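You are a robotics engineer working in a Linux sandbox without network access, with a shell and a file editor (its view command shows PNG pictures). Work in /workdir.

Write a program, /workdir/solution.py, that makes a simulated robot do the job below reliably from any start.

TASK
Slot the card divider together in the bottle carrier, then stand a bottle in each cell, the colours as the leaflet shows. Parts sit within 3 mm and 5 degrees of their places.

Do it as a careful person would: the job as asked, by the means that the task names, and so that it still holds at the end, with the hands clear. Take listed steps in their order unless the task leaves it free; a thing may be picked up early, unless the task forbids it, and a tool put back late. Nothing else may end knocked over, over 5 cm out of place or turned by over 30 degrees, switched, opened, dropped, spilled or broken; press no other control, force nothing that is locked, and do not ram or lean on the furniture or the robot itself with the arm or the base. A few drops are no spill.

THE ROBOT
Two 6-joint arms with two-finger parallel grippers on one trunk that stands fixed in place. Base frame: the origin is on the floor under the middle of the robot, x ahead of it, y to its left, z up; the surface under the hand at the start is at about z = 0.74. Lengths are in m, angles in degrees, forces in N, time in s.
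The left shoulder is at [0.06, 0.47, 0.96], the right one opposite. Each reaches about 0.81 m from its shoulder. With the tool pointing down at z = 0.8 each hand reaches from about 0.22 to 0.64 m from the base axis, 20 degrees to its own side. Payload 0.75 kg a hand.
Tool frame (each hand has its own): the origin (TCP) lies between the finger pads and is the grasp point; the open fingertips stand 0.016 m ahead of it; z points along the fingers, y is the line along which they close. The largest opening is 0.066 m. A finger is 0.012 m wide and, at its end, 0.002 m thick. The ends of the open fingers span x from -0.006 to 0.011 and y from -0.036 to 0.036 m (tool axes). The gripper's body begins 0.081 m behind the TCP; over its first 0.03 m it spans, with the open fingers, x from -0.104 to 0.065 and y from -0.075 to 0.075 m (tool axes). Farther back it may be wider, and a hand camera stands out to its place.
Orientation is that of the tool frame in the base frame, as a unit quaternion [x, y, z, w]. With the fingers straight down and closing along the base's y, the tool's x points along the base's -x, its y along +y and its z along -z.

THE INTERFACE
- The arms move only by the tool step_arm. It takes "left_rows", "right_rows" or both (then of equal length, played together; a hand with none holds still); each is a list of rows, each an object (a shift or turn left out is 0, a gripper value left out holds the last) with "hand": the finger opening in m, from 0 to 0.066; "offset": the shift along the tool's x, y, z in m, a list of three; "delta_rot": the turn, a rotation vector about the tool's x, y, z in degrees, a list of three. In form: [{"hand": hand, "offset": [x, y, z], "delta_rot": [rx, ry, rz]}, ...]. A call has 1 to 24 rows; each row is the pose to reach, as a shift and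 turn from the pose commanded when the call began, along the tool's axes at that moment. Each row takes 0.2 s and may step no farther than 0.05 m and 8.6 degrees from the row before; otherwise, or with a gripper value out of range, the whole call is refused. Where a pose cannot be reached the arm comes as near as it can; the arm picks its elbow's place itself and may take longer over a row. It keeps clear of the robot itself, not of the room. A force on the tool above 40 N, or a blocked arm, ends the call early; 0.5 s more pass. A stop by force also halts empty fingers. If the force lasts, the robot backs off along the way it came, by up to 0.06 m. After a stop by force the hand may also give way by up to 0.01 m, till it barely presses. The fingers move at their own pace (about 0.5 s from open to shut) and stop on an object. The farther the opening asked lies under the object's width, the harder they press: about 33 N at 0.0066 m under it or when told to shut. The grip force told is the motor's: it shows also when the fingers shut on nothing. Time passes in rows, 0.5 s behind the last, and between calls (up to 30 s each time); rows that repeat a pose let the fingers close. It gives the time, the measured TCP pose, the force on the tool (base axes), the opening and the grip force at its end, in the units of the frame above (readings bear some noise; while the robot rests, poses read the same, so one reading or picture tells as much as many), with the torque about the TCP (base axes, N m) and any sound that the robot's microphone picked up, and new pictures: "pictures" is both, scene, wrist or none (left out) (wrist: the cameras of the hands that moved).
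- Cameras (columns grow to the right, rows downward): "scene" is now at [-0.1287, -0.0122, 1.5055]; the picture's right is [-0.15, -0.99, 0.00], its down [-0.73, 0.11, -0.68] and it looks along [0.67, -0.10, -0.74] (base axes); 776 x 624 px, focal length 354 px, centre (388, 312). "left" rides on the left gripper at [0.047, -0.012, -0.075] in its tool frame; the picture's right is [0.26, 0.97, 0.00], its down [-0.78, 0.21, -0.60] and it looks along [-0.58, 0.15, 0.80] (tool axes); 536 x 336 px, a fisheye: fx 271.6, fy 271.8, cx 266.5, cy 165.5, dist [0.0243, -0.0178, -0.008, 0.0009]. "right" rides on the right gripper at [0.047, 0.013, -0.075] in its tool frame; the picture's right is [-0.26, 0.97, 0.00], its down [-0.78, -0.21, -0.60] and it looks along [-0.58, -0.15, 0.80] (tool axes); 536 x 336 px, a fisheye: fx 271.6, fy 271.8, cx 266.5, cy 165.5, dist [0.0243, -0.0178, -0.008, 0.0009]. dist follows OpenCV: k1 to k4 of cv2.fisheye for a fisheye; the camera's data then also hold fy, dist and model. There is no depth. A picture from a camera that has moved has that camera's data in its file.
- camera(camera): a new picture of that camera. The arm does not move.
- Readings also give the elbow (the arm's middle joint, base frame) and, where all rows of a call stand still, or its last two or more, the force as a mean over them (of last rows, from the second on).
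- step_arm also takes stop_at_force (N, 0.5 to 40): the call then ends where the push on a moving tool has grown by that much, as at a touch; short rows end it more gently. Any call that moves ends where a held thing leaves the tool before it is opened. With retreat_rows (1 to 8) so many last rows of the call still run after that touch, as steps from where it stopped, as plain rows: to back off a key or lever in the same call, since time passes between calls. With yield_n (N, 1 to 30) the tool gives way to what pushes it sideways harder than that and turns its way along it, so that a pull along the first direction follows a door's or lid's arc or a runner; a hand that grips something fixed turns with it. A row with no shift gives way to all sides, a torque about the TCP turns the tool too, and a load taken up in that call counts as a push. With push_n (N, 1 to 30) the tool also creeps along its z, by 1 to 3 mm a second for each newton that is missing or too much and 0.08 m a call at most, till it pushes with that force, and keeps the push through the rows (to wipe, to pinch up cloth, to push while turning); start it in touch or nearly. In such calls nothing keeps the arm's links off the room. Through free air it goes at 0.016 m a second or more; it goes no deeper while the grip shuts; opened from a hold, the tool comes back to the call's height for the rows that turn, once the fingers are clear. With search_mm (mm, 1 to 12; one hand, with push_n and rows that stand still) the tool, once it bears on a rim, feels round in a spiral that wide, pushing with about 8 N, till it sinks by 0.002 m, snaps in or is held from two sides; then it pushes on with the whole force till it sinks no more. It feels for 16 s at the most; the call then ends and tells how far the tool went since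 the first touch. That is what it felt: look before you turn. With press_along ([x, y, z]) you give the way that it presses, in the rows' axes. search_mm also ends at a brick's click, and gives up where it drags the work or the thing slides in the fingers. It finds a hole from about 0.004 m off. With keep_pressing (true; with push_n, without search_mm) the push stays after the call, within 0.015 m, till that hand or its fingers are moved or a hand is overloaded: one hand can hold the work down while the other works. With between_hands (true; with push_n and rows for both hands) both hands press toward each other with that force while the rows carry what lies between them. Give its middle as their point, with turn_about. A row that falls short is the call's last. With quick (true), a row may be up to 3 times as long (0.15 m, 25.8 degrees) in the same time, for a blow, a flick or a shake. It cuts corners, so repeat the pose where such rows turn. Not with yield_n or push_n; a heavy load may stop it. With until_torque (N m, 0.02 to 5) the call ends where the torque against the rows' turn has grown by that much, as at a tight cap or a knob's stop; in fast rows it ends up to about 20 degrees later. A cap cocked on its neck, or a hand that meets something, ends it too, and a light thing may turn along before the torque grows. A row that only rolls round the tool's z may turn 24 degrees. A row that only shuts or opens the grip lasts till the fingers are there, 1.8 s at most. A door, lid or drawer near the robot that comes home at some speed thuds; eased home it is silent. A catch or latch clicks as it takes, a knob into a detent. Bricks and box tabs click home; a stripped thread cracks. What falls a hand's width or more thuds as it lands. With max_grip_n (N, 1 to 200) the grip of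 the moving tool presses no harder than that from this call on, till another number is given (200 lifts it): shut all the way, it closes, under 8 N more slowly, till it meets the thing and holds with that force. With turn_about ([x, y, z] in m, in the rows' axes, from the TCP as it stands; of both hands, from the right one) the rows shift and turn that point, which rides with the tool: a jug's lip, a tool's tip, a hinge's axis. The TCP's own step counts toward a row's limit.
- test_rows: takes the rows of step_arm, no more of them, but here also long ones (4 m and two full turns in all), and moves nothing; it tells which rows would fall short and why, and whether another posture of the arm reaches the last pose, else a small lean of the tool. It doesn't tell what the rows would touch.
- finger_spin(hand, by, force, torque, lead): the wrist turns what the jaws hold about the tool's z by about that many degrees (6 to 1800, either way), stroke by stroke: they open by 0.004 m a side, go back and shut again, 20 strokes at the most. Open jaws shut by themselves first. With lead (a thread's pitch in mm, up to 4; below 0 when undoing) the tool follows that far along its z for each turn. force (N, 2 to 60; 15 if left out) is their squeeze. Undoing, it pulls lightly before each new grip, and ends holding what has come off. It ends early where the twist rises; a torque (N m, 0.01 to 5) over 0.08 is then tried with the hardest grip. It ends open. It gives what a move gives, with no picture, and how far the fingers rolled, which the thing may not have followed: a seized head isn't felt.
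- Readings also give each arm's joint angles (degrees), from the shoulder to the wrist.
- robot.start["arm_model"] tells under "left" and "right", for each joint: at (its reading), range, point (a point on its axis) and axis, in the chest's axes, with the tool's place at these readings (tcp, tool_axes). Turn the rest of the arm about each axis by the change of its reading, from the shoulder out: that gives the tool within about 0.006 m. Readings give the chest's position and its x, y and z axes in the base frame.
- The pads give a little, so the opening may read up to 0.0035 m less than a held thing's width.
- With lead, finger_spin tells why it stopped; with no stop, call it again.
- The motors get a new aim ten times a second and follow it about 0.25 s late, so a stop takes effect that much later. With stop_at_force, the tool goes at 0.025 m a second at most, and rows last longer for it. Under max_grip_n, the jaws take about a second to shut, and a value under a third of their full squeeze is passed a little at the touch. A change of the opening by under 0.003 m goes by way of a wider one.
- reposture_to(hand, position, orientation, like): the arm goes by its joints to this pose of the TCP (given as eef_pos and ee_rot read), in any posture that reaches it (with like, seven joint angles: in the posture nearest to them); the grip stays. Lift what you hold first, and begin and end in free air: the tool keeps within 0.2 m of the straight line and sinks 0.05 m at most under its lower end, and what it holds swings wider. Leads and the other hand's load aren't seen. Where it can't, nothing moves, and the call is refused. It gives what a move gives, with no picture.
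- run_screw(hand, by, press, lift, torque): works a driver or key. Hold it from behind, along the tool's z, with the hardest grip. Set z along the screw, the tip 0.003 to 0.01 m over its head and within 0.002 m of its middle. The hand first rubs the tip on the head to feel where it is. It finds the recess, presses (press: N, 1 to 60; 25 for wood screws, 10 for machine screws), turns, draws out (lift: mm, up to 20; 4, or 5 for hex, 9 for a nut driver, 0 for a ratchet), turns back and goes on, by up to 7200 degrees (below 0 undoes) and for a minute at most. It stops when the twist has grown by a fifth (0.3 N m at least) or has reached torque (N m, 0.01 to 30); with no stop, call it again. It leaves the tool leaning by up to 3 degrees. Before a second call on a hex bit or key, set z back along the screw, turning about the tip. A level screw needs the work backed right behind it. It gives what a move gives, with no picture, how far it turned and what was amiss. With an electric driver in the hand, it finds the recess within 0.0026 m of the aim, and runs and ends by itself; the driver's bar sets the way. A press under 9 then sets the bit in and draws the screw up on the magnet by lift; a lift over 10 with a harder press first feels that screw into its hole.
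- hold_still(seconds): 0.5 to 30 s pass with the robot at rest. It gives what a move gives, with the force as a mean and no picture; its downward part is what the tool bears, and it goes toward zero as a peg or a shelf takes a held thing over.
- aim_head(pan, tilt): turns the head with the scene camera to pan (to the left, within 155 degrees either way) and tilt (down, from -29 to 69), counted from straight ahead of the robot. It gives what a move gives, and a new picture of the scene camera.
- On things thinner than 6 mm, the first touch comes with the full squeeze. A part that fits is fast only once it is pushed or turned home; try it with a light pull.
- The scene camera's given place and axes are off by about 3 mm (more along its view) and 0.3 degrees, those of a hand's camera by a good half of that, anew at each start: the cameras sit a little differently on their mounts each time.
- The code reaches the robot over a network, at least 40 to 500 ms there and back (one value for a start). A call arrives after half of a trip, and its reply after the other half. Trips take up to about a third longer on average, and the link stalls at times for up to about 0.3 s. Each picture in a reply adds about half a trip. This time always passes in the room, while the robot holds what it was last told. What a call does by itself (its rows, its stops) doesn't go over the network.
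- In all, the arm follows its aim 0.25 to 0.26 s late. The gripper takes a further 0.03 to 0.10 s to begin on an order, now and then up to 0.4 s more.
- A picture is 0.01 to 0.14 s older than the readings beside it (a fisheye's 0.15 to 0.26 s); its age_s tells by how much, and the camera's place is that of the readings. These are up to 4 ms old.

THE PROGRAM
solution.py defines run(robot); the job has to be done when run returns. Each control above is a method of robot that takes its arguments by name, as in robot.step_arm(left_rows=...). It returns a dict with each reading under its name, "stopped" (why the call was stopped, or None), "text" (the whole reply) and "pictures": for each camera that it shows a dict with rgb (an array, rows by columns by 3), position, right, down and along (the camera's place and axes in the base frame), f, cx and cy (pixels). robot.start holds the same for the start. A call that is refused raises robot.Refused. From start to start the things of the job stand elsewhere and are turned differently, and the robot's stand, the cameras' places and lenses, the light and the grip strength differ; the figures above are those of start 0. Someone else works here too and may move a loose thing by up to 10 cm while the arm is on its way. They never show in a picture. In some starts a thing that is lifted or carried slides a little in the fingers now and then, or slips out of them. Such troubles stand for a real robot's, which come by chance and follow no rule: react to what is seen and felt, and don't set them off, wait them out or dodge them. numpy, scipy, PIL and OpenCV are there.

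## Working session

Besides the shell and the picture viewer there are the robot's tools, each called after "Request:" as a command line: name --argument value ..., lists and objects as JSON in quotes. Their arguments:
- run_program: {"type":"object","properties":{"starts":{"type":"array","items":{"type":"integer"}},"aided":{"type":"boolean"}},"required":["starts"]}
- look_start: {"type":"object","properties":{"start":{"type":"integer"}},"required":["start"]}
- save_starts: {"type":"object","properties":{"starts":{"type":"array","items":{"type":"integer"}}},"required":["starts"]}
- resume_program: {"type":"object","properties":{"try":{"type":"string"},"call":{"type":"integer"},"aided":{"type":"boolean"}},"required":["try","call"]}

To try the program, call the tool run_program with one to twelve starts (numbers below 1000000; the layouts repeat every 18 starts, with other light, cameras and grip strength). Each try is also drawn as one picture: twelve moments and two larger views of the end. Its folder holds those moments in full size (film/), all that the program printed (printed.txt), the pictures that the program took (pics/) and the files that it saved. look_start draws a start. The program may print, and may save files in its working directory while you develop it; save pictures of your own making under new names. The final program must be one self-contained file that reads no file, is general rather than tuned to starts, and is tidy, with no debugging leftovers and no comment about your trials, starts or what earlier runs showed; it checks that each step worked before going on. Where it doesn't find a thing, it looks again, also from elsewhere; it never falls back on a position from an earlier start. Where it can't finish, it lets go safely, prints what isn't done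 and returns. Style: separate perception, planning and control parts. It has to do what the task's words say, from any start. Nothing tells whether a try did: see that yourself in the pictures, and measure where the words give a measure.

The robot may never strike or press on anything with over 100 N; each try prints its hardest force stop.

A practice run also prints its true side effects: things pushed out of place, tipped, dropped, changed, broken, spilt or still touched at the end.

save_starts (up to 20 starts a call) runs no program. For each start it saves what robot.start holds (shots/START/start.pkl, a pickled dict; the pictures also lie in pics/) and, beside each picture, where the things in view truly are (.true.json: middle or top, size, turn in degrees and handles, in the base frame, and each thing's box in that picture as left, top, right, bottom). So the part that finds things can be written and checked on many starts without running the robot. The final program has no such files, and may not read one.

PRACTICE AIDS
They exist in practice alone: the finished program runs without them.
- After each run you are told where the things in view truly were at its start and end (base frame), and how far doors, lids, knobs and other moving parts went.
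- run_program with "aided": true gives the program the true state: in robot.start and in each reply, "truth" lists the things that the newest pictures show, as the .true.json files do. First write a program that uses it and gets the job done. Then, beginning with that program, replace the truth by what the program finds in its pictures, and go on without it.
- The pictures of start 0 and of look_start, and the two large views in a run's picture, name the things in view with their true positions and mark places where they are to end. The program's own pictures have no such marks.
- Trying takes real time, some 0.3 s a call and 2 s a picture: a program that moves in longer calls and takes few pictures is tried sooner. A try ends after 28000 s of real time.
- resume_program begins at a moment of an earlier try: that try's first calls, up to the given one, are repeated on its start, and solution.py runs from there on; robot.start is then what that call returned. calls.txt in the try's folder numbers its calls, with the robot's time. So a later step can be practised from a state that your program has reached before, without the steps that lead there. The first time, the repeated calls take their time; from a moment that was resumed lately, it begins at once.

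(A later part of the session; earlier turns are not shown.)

```bash
cd /workdir && cat src/g_skills.py src/h_job.py
```

```text
# ======================================================================================================================
# Control: both arms and the cameras
# ======================================================================================================================

class Rig:
    """Moves the arms among the things and past each other, and looks with the cameras."""

    def __init__(self, robot, table):
        self.robot, self.table = robot, table
        self.arms = [Arm(robot, side) for side in SIDES]
        self.surveyed = False

    def arm_at(self, station):
        return next(arm for arm in self.arms if arm.chain is station.chain)

    def other(self, arm):
        return next(other for other in self.arms if other is not arm)

    def room(self, arm):
        """Till all parts are found, a bottle may stand anywhere."""
        level = TABLE if self.surveyed else TABLE + BOTTLE_HEIGHT
        return Room(self.table.things(arm.load), self.other(arm).balls(), level)

    def route(self, arm, goal):
        balls = arm.tool_balls() if arm.load else np.r_[arm.tool_balls(), hand_balls(WIDE_OPEN)]
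        upright = bool(arm.load) and arm.load.kind == "bottle"
        path = plan_route(arm.chain, arm.q, goal, balls, self.room(arm), upright)
        return plan_route(arm.chain, arm.q, goal, balls, self.room(arm)) if path is None and upright else path

    def travel(self, arm, goal, right_of_way=True):
        """Bring the arm to a posture, an empty hand wide open; with right of way the other arm is parked if need be."""
        path = self.route(arm, goal)
        if path is None and right_of_way:
            self.park(self.other(arm))
            path = self.route(arm, goal)
        if path is None:
            raise Trouble(f"the {arm.side} arm has no free way")
        arm.follow(path, None if arm.load else WIDE_OPEN)

    def park(self, arm, right_of_way=False):
        goal = parked(arm.chain, arm.q)
        if travel(arm.q, goal) > 5 * DEG:
            self.travel(arm, goal, right_of_way)

    def approach(self, station):
        """Clear the station of the other arm and go to its top."""
        arm = self.arm_at(station)
        other = self.other(arm)
        if not other.load and Room([], other.balls(), level=0).clearance(*station.swept(WIDE_OPEN)).min() < 0.025:
            self.park(other)
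        self.travel(arm, station.joints[-1], not other.load)
        return arm

    def scene_view(self):
        picture = self.robot.camera(camera="scene")["pictures"]["scene"]
        centres, radii = joined([arm.balls() for arm in self.arms])
        return View(picture["rgb"], Lens(picture), frame_of(picture), (centres, radii + 0.01))

    def hand_views(self, arms):
        reply = self.robot.hold_still(seconds=0.5)
        for arm in self.arms:
            arm.chain.slack = np.eye(4)
            arm.note(reply)
        return [View(self.robot.camera(camera=arm.side)["pictures"][arm.side]["rgb"], arm.calibration.lens,
                     arm.calibration.camera_pose(arm.q, arm.chain.errors), self.other(arm).balls(), arm.opening)
                for arm in arms]

    def look(self, arms, things, plays=(), sought=()):
        """Take a picture with each arm's camera and bring the things, the loads and the arms into line with them."""
        views, holders = self.hand_views(arms), [arm for arm in arms if arm.load]
        expected = [view.pose for view in views]
        own = [arm.calibration.play(arm.q, [view, arm.load] if arm.load else [view]) for arm, view in zip(arms, views)]
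        things, plays = [*(arm.load for arm in holders), *things], [*own, *plays, *(a.load_play() for a in holders)]
        others, carrier = self.table.things(), self.table.carrier
        if not locate(views, things, plays, others, sought):
            raise Trouble("not seen where expected: " + " or ".join(thing.name for thing in sought))
        for arm, view, T, play in zip(arms, views, expected, own):
            if carrier in things and support([view], carrier, others) > 0.7:
                arm.calibration.learn(arm.q, T, view.pose, play)
            arm.calibration.pin(arm.q, view.pose)
        for arm in holders:
            arm.in_hand = inverse(arm.pose) @ arm.load.pose
        return views


# ======================================================================================================================
# Control: skills
# ======================================================================================================================

RIM = SIZE["carrier"][2] - FLOOR
END_PLAY = 0.5 * MM


def close_on(arm, thing, way, grasp):
    """From just above, shut the fingers on a thing; `way` turns its frame to that in which the grasp is given."""
    arm.settle(thing.pose @ way @ grasp, [[0, 0, 0]], 1.5 * MM)
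    arm.grip(0.0)
    if not arm.feels(thing.kind):
        arm.grip(OPENING_TO_TAKE[thing.kind])
        raise Trouble(f"the {arm.side} hand missed the {thing.name}")
    # The pads centre the thing and square it, so only its place in their plane is left over.
    offset = twist_between(inverse(grasp), inverse(arm.pose) @ thing.pose @ way, np.zeros(3))
    arm.load, arm.in_hand = thing, twisted(inverse(grasp), offset * [1, 0, 1, 0, 1, 0], np.zeros(3))


def check_load(arm):
    if not arm.feels(arm.load.kind):
        raise Trouble(f"the {arm.load.name} has left the {arm.side} hand")


def take(rig, thing, station):
    way, turn = inverse(thing.pose) @ station.pose, DEG * (thing.kind in STRIPS)
    arm = rig.approach(station)
    rig.look([arm], [thing], [sliding(thing, 5 * MM, 2 * turn)], [thing])
    arm.move_over(thing.pose @ way @ station.grasp, RISES[-1], 0.035, OPENING_TO_TAKE[thing.kind])
    rig.look([arm], [thing], [sliding(thing, 3 * MM, turn)], [thing])
    close_on(arm, thing, way, station.grasp)
    arm.rise(RISES[-1])
    check_load(arm)


def hand_over(rig, giving, taking):
    giver = rig.approach(giving)
    giver.move_over(giving.pose @ giving.grasp, RISES[2], 0.0)
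    taker, strip, way = rig.approach(taking), giver.load, inverse(giving.pose) @ taking.pose
    rig.look([taker, giver], [], [], [strip])
    taker.move_over(strip.pose @ way @ taking.grasp, RISES[2], RISES[1], OPENING_TO_TAKE[strip.kind])
    close_on(taker, strip, way, taking.grasp)
    giver.let_go(OPENING_TO_TAKE[strip.kind])
    giver.glide(shifted(giver.pose @ pose(-0.04 * Z), 0.03 * Z))
    check_load(taker)


def set_down(rig, station):
    arm = rig.approach(station)
    thing = arm.load
    arm.move_over(station.pose @ station.grasp, RISES[-1], RISES[1])
    rig.look([arm], [], [], [thing])
    arm.glide(shifted(station.pose, 6 * MM * Z) @ inverse(arm.in_hand))
    arm.glide(shifted(station.pose, -2 * MM * Z) @ inverse(arm.in_hand), step=3 * MM, free=False)
    arm.let_go(OPENING_TO_TAKE[thing.kind])
    thing.pose = station.pose
    arm.rise(RISES[3])


def post_watcher(rig, arm, station):
    """Bring the free hand's camera to where it sees the load over its place; the arms that can look at it."""
    watcher, table = rig.other(arm), rig.table
    hovering = replace(arm.load, pose=shifted(station.pose, 0.08 * Z))
    goal = plan_watch(watcher.calibration, watcher.q, hovering, table.carrier, table.things(arm.load),
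                      station.swept(arm.opening))
    if goal is None or rig.route(watcher, goal) is None:
        return [arm]
    rig.travel(watcher, goal, right_of_way=False)
    return [arm, watcher]


class Insertion:
    """Brings a hand's load home in the carrier. Targets are poses of the load in the carrier's frame."""

    def __init__(self, rig, station, place):
        self.rig, self.table, self.place = rig, rig.table, place
        self.home = inverse(rig.table.carrier.pose) @ station.pose
        self.arm = rig.approach(station)
        self.part = self.arm.load
        self.eyes = post_watcher(rig, self.arm, station)

    def tool_at(self, target):
        return self.table.in_carrier(target) @ inverse(self.arm.in_hand)

    def measure(self):
        check_load(self.arm)
        self.rig.look(self.eyes, self.table.landmarks, [self.table.carrier_play()], [self.table.carrier, self.part])

    def align(self, target):
        """In free air: look, and bring the load's foot to the target, till a look finds it nearly there."""
        foot = np.outer([-0.5, 0.5], X * SIZE[self.part.kind][0])
        for _ in range(3):
            self.measure()
            error = carry(self.part.pose, foot) - carry(self.table.in_carrier(target), foot)
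            self.arm.settle(self.tool_at(target), carry(self.arm.in_hand, foot), 1.0 * MM)
            if np.linalg.norm(error * [1, 1, 0.2], axis=1).max() < 4 * MM:
                return
        raise Trouble(f"the {self.part.name} does not come to rest over the {self.place.name}")

    def lower(self, *targets):
        self.arm.glide(*map(self.tool_at, targets), step=5 * MM, free=False)
        if self.part.pose[2, 3] - self.table.in_carrier(targets[-1])[2, 3] > 4.5 * MM:
            raise Trouble(f"the {self.part.name} is blocked on its way into the {self.place.name}")

    def above(self, height, aside=(0, 0)):
        return shifted(self.home, [*aside, height])

    def nosing(self, depth, gap, tail=9 * MM):
        """The strip with its far corner so deep under the rim and so far from the wall, its near one higher by tail."""
        length = SIZE[self.part.kind][0]
        corner = [length / 2 + END_PLAY - gap - max(depth, 0) * tail / length, 0, RIM - depth]
        return self.home @ pose(corner, rot(Y, np.arcsin(tail / length))) @ pose(-length / 2 * X)

    def slot_strip(self):
        """The far corner goes into its groove and up to the wall; then the near end has room to swing in."""
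        if self.part.kind == "short":
            self.align(self.above(STRIP_HEIGHT + 7 * MM))
            self.lower(self.above(STRIP_HEIGHT - 11 * MM))
            self.lower(self.nosing(-6 * MM, 3 * MM))
            self.measure()
        else:
            self.align(self.nosing(-6 * MM, 3 * MM))
        self.lower(self.nosing(-4 * MM, 3 * MM), self.nosing(4 * MM, 3 * MM))
        self.lower(self.nosing(5 * MM, -1.5 * MM))
        self.lower(self.nosing(7 * MM, -2 * MM, 0.0), self.nosing(14 * MM, -2 * MM, 0.0))
        self.lower(self.above(0.025), self.above(1.5 * MM))
        self.measure()
        if self.table.misfit(self.part, self.place)[0] > 5 * MM or lean(self.part.pose) > 4 * DEG:
            raise Trouble(f"the {self.part.name} has not gone home in the {self.place.name}")

    def stand_bottle(self):
        """The foot passes the divider's top a little outward, and then the lower rim a little inward."""
        x, y = self.place.offset[:2, 3]
        outward = np.array([np.sign(x) * (abs(x) > PITCH), np.sign(y)]) * MM
        self.align(self.above(STRIP_HEIGHT + 0.01, 3 * outward))
        self.lower(self.above(STRIP_HEIGHT - 0.01, 3 * outward))
        self.lower(self.above(RIM + 0.008, -outward), self.above(RIM - 0.01, -outward))
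        self.lower(self.above(0.0))

    def carry_out(self):
        arm, part, table = self.arm, self.part, self.table
        arm.move_over(self.tool_at(self.home), RISES[-1], (RIM if part.kind == "long" else STRIP_HEIGHT) + 0.022)
        if part.kind == "bottle":
            self.stand_bottle()
        else:
            self.slot_strip()
        arm.let_go(OPENING_TO_LEAVE[part.kind])
        part.pose = table.in_carrier(self.home)
        arm.rise(RISES[3])
        arm.grip(WIDE_OPEN)
        seat = play_in(part.pose, [part], np.array([1, 1, 2]) * MM, np.array([1, 1, 0.5]) * DEG)
        riding = sliding(table.carrier, 2 * MM, 0.7 * DEG, [*table.seated, part])
        self.rig.look(self.eyes, [part, *table.landmarks], [riding, seat], [table.carrier, part])
        distance, tilt = table.misfit(part, self.place)
        if distance > 5 * MM or tilt > 5 * DEG:
            raise Trouble(f"the {part.name} does not sit right in the {self.place.name}")
        table.loose.remove(part)
        self.place.part = part


# ======================================================================================================================
# Control: the job
# ======================================================================================================================

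HEAD_AIMS = [(-6, 50), (12, 46), (-22, 54)]
OVERVIEWS = {"left": [(0.42, 0.28), (0.62, 0.28), (0.62, 0.05)],
             "right": [(0.33, -0.1), (0.62, -0.14), (0.62, -0.42), (0.36, -0.42)]}
CALIBRATION_VIEWS = 5
MOST_STEPS, MOST_TROUBLES = 110, 14


class Job:
    def __init__(self, robot):
        self.robot, self.table = robot, Table()
        self.rig = Rig(robot, self.table)
        self.scene = None
        self.surveys = 0

    def find_carrier(self):
        """With the arms out of the way, find the carrier in the scene camera, turning the head if need be."""
        table = self.table
        for arm in self.rig.arms:
            self.rig.park(arm, right_of_way=True)
        for pan, tilt in HEAD_AIMS:
            self.robot.aim_head(pan=pan, tilt=tilt)
            self.scene = self.rig.scene_view()
            carrier = find_carrier([self.scene])
            if carrier:
                table.carrier, table.mat = carrier, find_mat([self.scene], carrier)
                table.leaflet = find_leaflet([self.scene])
                if table.leaflet:
                    return
        raise Trouble("the carrier or the leaflet is not to be seen")

    def calibrate(self, arm):
        """Look at the carrier from several postures to learn how the arm truly stands."""
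        views = []
        for _ in range(2 * CALIBRATION_VIEWS):
            if len(arm.calibration.sightings) >= CALIBRATION_VIEWS:
                return views
            goal = plan_calibration_view(arm.calibration, arm.q, self.table.carrier, self.rig.room(arm))
            if goal is not None:
                self.rig.travel(arm, goal)
                views += self.rig.look([arm], self.table.landmarks, [], [self.table.carrier])
        raise Trouble(f"the {arm.side} hand's camera does not show the carrier well enough")

    def overview(self, arm):
        """Pictures of the arm's half of the table, from somewhat other places at each survey."""
        views, table = [], self.table
        aside = rot(Z, 2.4 * self.surveys) @ X * min(self.surveys, 1) * 0.05
        for x, y in OVERVIEWS[arm.side]:
            goal = plan_overview(arm.calibration, arm.q, aside + [x, y, TABLE + 0.06], table.carrier, self.rig.room(arm))
            if goal is not None:
                self.rig.travel(arm, goal)
                views += self.rig.look([arm], table.landmarks, [table.carrier_play()])
        return views

    def survey(self):
        table, views = self.table, []
        if not table.leaflet:
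            self.find_carrier()
        table.loose = []
        for arm in reversed(self.rig.arms):
            self.rig.park(self.rig.other(arm), right_of_way=True)
            views += self.calibrate(arm) + self.overview(arm)
        self.surveys += 1
        colours = read_leaflet([self.scene], table.leaflet, table.things())
        if colours is None:
            raise Trouble("the leaflet's colours are not plain to see")
        for cell, colour in zip(table.cells, colours):
            cell.colour = colour
        table.find_parts(views)
        if table.lacking():
            raise Trouble("no part found for: " + ", ".join(place.name for place in table.lacking()))
        self.rig.surveyed = True

    def step(self):
        """Do the one thing that brings the next open place nearer to being filled."""
        rig, table = self.rig, self.table
        for arm in rig.arms:
            arm.chain.slack = np.eye(4)
        holder = next((arm for arm in rig.arms if arm.load), None)
        held = holder and Station(holder.chain, holder.load.pose, inverse(holder.in_hand), holder.q[None], 0.0)
        spots = [spot for spot in free_spots(table.things(holder and holder.load))
                 if looks_bare(self.scene, spot, table.things())]
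        plan = plan_step([arm.chain for arm in rig.arms], table, spots, holder and holder.load, held)
        if plan is None:
            raise Trouble(f"no way to fill the {table.open_places[0].name}")
        thing, place, legs = plan
        if not holder:
            take(rig, thing, legs[0].start)
        elif len(legs) == 1 and place:
            Insertion(rig, legs[0].end, place).carry_out()
        elif thing.kind == "bottle":
            set_down(rig, legs[0].end)
        else:
            hand_over(rig, legs[0].end, legs[1].start)

    def recover(self):
        """After trouble: lift the hands clear, and survey anew unless a part is still in hand."""
        for arm in self.rig.arms:
            if arm.load and not arm.feels(arm.load.kind):
                arm.let_go(OPENING_TO_TAKE[arm.load.kind])
            lowest = arm.load.pose[2, 3] if arm.load else arm.pose[2, 3] - 0.03
            if lowest < TABLE + RISES[-1] - 0.01:
                arm.rise(TABLE + RISES[-1] - lowest)
            arm.anchor()
        self.rig.surveyed &= any(arm.load for arm in self.rig.arms)

    def work(self):
        troubles, shaken = 0, True
        for _ in range(MOST_STEPS):
            if not self.table.open_places or troubles > MOST_TROUBLES:
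                break
            try:
                if shaken:
                    self.recover()
                shaken = False
                if self.rig.surveyed:
                    self.step()
                else:
                    self.survey()
            except (Trouble, self.robot.Refused) as trouble:
                print(f"Trouble: {trouble}.")
                troubles, shaken = troubles + 1, True

    def finish(self):
        for place in self.table.open_places:
            print(f"Not done: the {place.name} lacks its {Thing(place.kind, place.offset, place.colour).name}.")


def run(robot):
    job = Job(robot)
    job.work()
    job.finish()
```

```bash
cd /workdir && cat dev/build.sh dev/wrap.py dev/x/few.py dev/dry.py dev/p1.py
```

```text
#!/bin/bash
# build.sh [extra dev files]: development build; build.sh final: the plain program
cd /workdir
if [ "$1" = final ]; then cat src/*.py > solution.py; else cat src/*.py dev/wrap.py "$@" > solution.py; fi
python3 -c "import ast;ast.parse(open('solution.py').read())" && wc -l solution.py


# ---------------------------------------------------------------- development tracing (never in the final file)
import pickle as _pk, time as _tm, traceback as _tb, builtins as _bi
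np.set_printoptions(precision=1, suppress=True, linewidth=220)
_U = np.r_[[MM] * 3, [DEG] * 3]
class _D: f = None; n = 0; t = 0; log = []; truth = []; last = {}; job = None; fresh = []
def say(*a): _bi.print(f"[{_D.n} {_D.t:.0f}s]", *a, file=_D.f, flush=True)
def print(*a): _bi.print(*a); say("!!", *a)
class _Rec:
    def __init__(s, r): s.r, s.start, s.Refused = r, r.start, r.Refused
    def __getattr__(s, name):
        def call(**k):
            try: o = getattr(s.r, name)(**k)
            except s.Refused as e: _D.log.append((name, k, str(e))); raise
            _D.n += 1; _D.t = o.get("t") or _D.t
            if name == "hold_still": _D.fresh = []
            if o.get("truth") and o.get("pictures"): _D.truth = o["truth"]; _D.fresh += [t for t in o["truth"] if t not in _D.fresh]
            if "left_eef_pos" in o: _D.last = o
            _D.log.append((name, k, dict(o, pictures={c: {a: b for a, b in p.items() if a != "rgb"} for c, p in (o.get("pictures") or {}).items()})))
            if o.get("stopped") or "sound" in o["text"]: say("STOP/SOUND", o.get("stopped"), [l for l in o["text"].split("\n") if "sound" in l])
            return {a: b for a, b in o.items() if a != "truth"}
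        return call
_KIND = {"long divider strip": "long", "short divider strip": "short", "miniature bottle": "bottle", "bottle carrier": "carrier"}
def _true(t, pool=None):
    m = carry(t.pose, Z * SIZE[t.kind][2] / 2); c = [x for x in (pool or _D.fresh) if _KIND.get(x["name"]) == t.kind]
    if not c: return None, None
    x = min(c, key=lambda x: np.linalg.norm(m - x["centre"])); return x, m - x["centre"]
def _err(t, pool=None):
    car = _D.job.table.carrier; x, e = _true(t, pool); cx, ce = _true(car, pool)
    if ce is not None: _D.off = ce
    if x is None: return ""
    if t is car: return f"true{x['centre'][:2]}{x['yaw']:.0f} off{e / MM}"
    return f"err{(e - getattr(_D, 'off', 0)) / MM} lean {lean(t.pose) / DEG:.1f}/{x['tilt']}"
def _wrap(owner, name, after=None, before=None):
    f = owner[name] if isinstance(owner, dict) else getattr(owner, name)
    def g(*a, **k):
        b = before(*a, **k) if before else None
        r = f(*a, **k)
        if after: after(r, b, *a, **k)
        return r
    owner.__setitem__(name, g) if isinstance(owner, dict) else setattr(owner, name, g)
def _loc(r, b, views, things, plays, others, sought):
    say("  look", r, " | ".join(f"{t.name} {[round(float(support([v], t, others)), 2) for v in views]} {_err(t)}" for t in things),
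        "moved", *[twist_between(T, p.members[0].pose, p.pivot) / _U for T, p in zip(b, plays)])
_wrap(globals(), "locate", _loc, lambda v, t, plays, o, s: [p.members[0].pose for p in plays])
def _fol(r, b, arm, path, opening=None, free=True):
    T = arm.chain.true_pose(path[-1])
    say("    mv", arm.side[0], len(path), "free" if free else "touch", T[:3, 3] / MM, "e", twist_between(T, arm.pose, T[:3, 3]) / _U, "F", _D.last[arm.side + "_wrist_force"], "q", (arm.q / DEG).round())
_wrap(Arm, "follow", _fol)
_wrap(Arm, "grip", lambda r, b, arm, o: say("    grip", arm.side[0], o, arm.opening, "e", twist_between(b, arm.pose, b[:3, 3]) / _U, "F", _D.last[arm.side + "_wrist_force"]), lambda arm, o: arm.pose)
def _ps(r, b, *a):
    say("PLAN %.1fs" % (_tm.process_time() - b), r and (r[0].name, r[0].pose[:3, 3] / MM, r[1] and r[1].name, [(l.start.chain.side, round(np.arccos(-l.start.grasp[2, 2]) / DEG), round(float(l.cost), 1)) for l in r[2]]))
_wrap(globals(), "plan_step", _ps, lambda *a: _tm.process_time())
def _fp(r, b, table, views):
    pool = [t for e in _D.log[-90:] if isinstance(e[2], dict) for t in e[2].get("truth") or []]
    say("PARTS %.1fs" % (_tm.process_time() - b), len(views))
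    for t in table.loose: say("   ", t.name, t.pose[:2, 3] / MM, round(float(likeness(views, t, table.things())), 2), _err(t, pool))
_wrap(Table, "find_parts", _fp, lambda *a: _tm.process_time())
_wrap(globals(), "read_leaflet", lambda r, b, *a: say("LEAFLET", r))
_wrap(Job, "__init__", lambda r, b, job, robot: setattr(_D, "job", job))
_run = run
def run(robot, out="trace.txt", log="log.pkl"):
    _D.f = open(out, "w"); _D.log = []; _D.n = 0; _D.fresh = robot.start.get("truth") or []
    try: _run(_Rec(robot))
    except Exception: print("CRASH", _tb.format_exc()[-900:])
    finally:
        say("END cpu", _tm.process_time())
        if log: _pk.dump((robot.start, _D.log), open(log, "wb"))
MOST_TROUBLES = 2
# kinematic dry run of the job with perception stubbed
exec(open('/workdir/dev/lib.py').read())
LF=[(.7,0),(.67,.06),(.75,-.07),(.69,.08),(.69,.07),(.78,.06),(.75,.08),(.7,-.05),(.68,-.14),(.7,.13),(.76,-.04),(.7,-.05),(.71,-.07),(.7,.18),(.67,.21),(.81,.07),(.69,.02),(.74,.05)]
class Fake:
    class Refused(Exception):pass
    def __init__(s,i):
        s.start=pickle.load(open(f'/workdir/shots/{i%18}/start.pkl','rb'));s.ch={a:Chain(a,s.start) for a in SIDES};s.q={a:s.ch[a].joints_from(s.start) for a in SIDES};s.w=dict(left=.066,right=.066);s.t=0;s.pics=0;s.calls=0
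        s.c={a:s.q[a].copy() for a in SIDES}
    def reply(s):
        s.calls+=1;o=dict(stopped=None,text='',t=s.t,pictures={})
        for a in SIDES:
            T=s.ch[a].read_pose(s.q[a]);o.update({a+'_eef_pos':T[:3,3],a+'_ee_rot':Rotation.from_matrix(T[:3,:3]).as_quat(),a+'_joint angles':np.insert(s.q[a]*s.ch[a].signs/DEG,2,0),a+'_gripper_width':s.w[a],a+'_wrist_force':[0,0,0]})
        return o
    def reposture_to(s,hand,like,**k): s.c[hand]=np.delete(like,2)*DEG*s.ch[hand].signs;return s.reply()
    def aim_head(s,**k):return dict(s.reply(),pictures=s.start['pictures'])
    def hold_still(s,seconds):s.t+=seconds;return s.reply()
    def camera(s,camera):s.pics+=1;return dict(text='',pictures={camera:s.start['pictures'][camera]})
    def step_arm(s,**k):
        for a in SIDES:
            if a+'_rows' in k:
                r=k[a+'_rows'][-1];s.t+=.2*len(k[a+'_rows'])+.7;A=[x for x in _D.job.rig.arms if x.side==a][0]
                s.c[a]=s.ch[a].solve(s.ch[a].read_pose(s.c[a])@pose(r['offset'],Rotation.from_rotvec(r['delta_rot'],degrees=True).as_matrix()))
                s.q[a]=s.c[a]+A.trail(s.c[a],A.way)
                if 'hand' in r:
                    p=s.ch[a].read_pose(s.q[a])[:3,3];s.w[a]=r['hand'] or (.017 if min(_D.job.table.loose,key=lambda t:np.linalg.norm(t.top-p)).kind=='bottle' else .002)
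        return s.reply()
def locate(views,things,plays,*a):
    for p in plays:p.information=p.spread.T@np.diag(np.r_[[.7*MM]*3,[.15*DEG]*3]**-2)@p.spread
    return True
support=likeness=lambda *a:1.;looks_bare=lambda *a:True
find_carrier=lambda v:[t for t in WORLD if t.kind=='carrier'][0]
find_mat=lambda v,c:Thing('mat',shifted(c.pose,-.002*Z))
find_leaflet=lambda v:Thing("leaflet",on_table(*LF[I%18],-np.pi/2,.008)@pose(rotation=rot(X,-LEAFLET_LEAN)))
read_leaflet=lambda *a:list(COLOURS+COLOURS[::-1])
find_strips=lambda v,k,o,*a:[t for t in WORLD if t.kind in STRIPS and t not in o]
find_bottles=lambda v,k,o,*a:[t for t in WORLD if t.kind=='bottle' and t not in o]
exec(compile(open('/workdir/dev/wrap.py').read(),'wrap','exec'));MOST_TROUBLES=1
for I in map(int,sys.argv[1:]):
    WORLD=layout(I);B=[t for t in WORLD if t.kind=='bottle']
    for t,c in zip(B,np.random.default_rng(I).permutation(COLOURS*2)):t.colour=str(c)
    r=Fake(I);t0=time.time();run(r,f'/workdir/dev/dry{I%18}.txt',None);_bi.print(I,'sim %.0f pics %d calls %d cpu %.0f'%(r.t,r.pics,r.calls,time.time()-t0),flush=True)
from lib import *
LF=[(.7,0),(.67,.06),(.75,-.07),(.69,.08),(.69,.07),(.78,.06),(.75,.08),(.7,-.05),(.68,-.14),(.7,.13),(.76,-.04),(.7,-.05),(.71,-.07),(.7,.18),(.67,.21),(.81,.07),(.69,.02),(.74,.05)]
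for i in map(int,sys.argv[1:]):
    st=pickle.load(open(f'shots/{i}/start.pkl','rb'));ch=[Chain(s,st) for s in SIDES];A=layout(i);car=[t for t in A if t.kind=='carrier'][0];t0=time.time()
    A+=[Thing('stand',t.pose) for t in A if t.kind in STRIPS]+[Thing('mat',shifted(car.pose,-.002*Z)),Thing("leaflet",on_table(*LF[i],-np.pi/2,.008)@pose(rotation=rot(X,-LEAFLET_LEAN)))]
    places=[('long',pose([0,0,FLOOR]))]+[('short',pose([x,0,FLOOR],rot(Z,np.pi/2))) for x in(0,.05,-.05)]+[('bottle',pose([c*.05,r*.05,FLOOR])) for r in(-.5,.5) for c in(-1.5,-.5,.5,1.5)]
    loose=[t for t in A if t.kind in('long','short','bottle')];out=[]
    for k,P in places:
        c=[t for t in loose if t.kind==k]
        if not c:out.append('none');continue
        t=min(c,key=lambda t:t.pose[1,3]) if k!='bottle' else c[0];O=[x for x in A if x is not t]
        sp=[x.pose for x in apart([Thing('bottle',s) for s in free_spots(O)],.07)[:6]]
        p=plan_move(ch,t,car.pose@P,O,sp);tag=''
        if not p:tag='BLOCK';p=plan_move(ch,t,car.pose@P,[x for x in O if x not in loose or x.kind!='bottle'],sp)
        out.append(tag+('>'.join('%s%d(%.0f)'%(l.start.chain.side[0],round(np.arccos(-l.start.grasp[2,2])/DEG),l.cost) for l in p) if p else 'FAIL%s'%t.pose[:2,3]))
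        t.pose=car.pose@P;loose.remove(t)
    print(i,'%.0fs'%(time.time()-t0),' '.join(out),flush=True)
```

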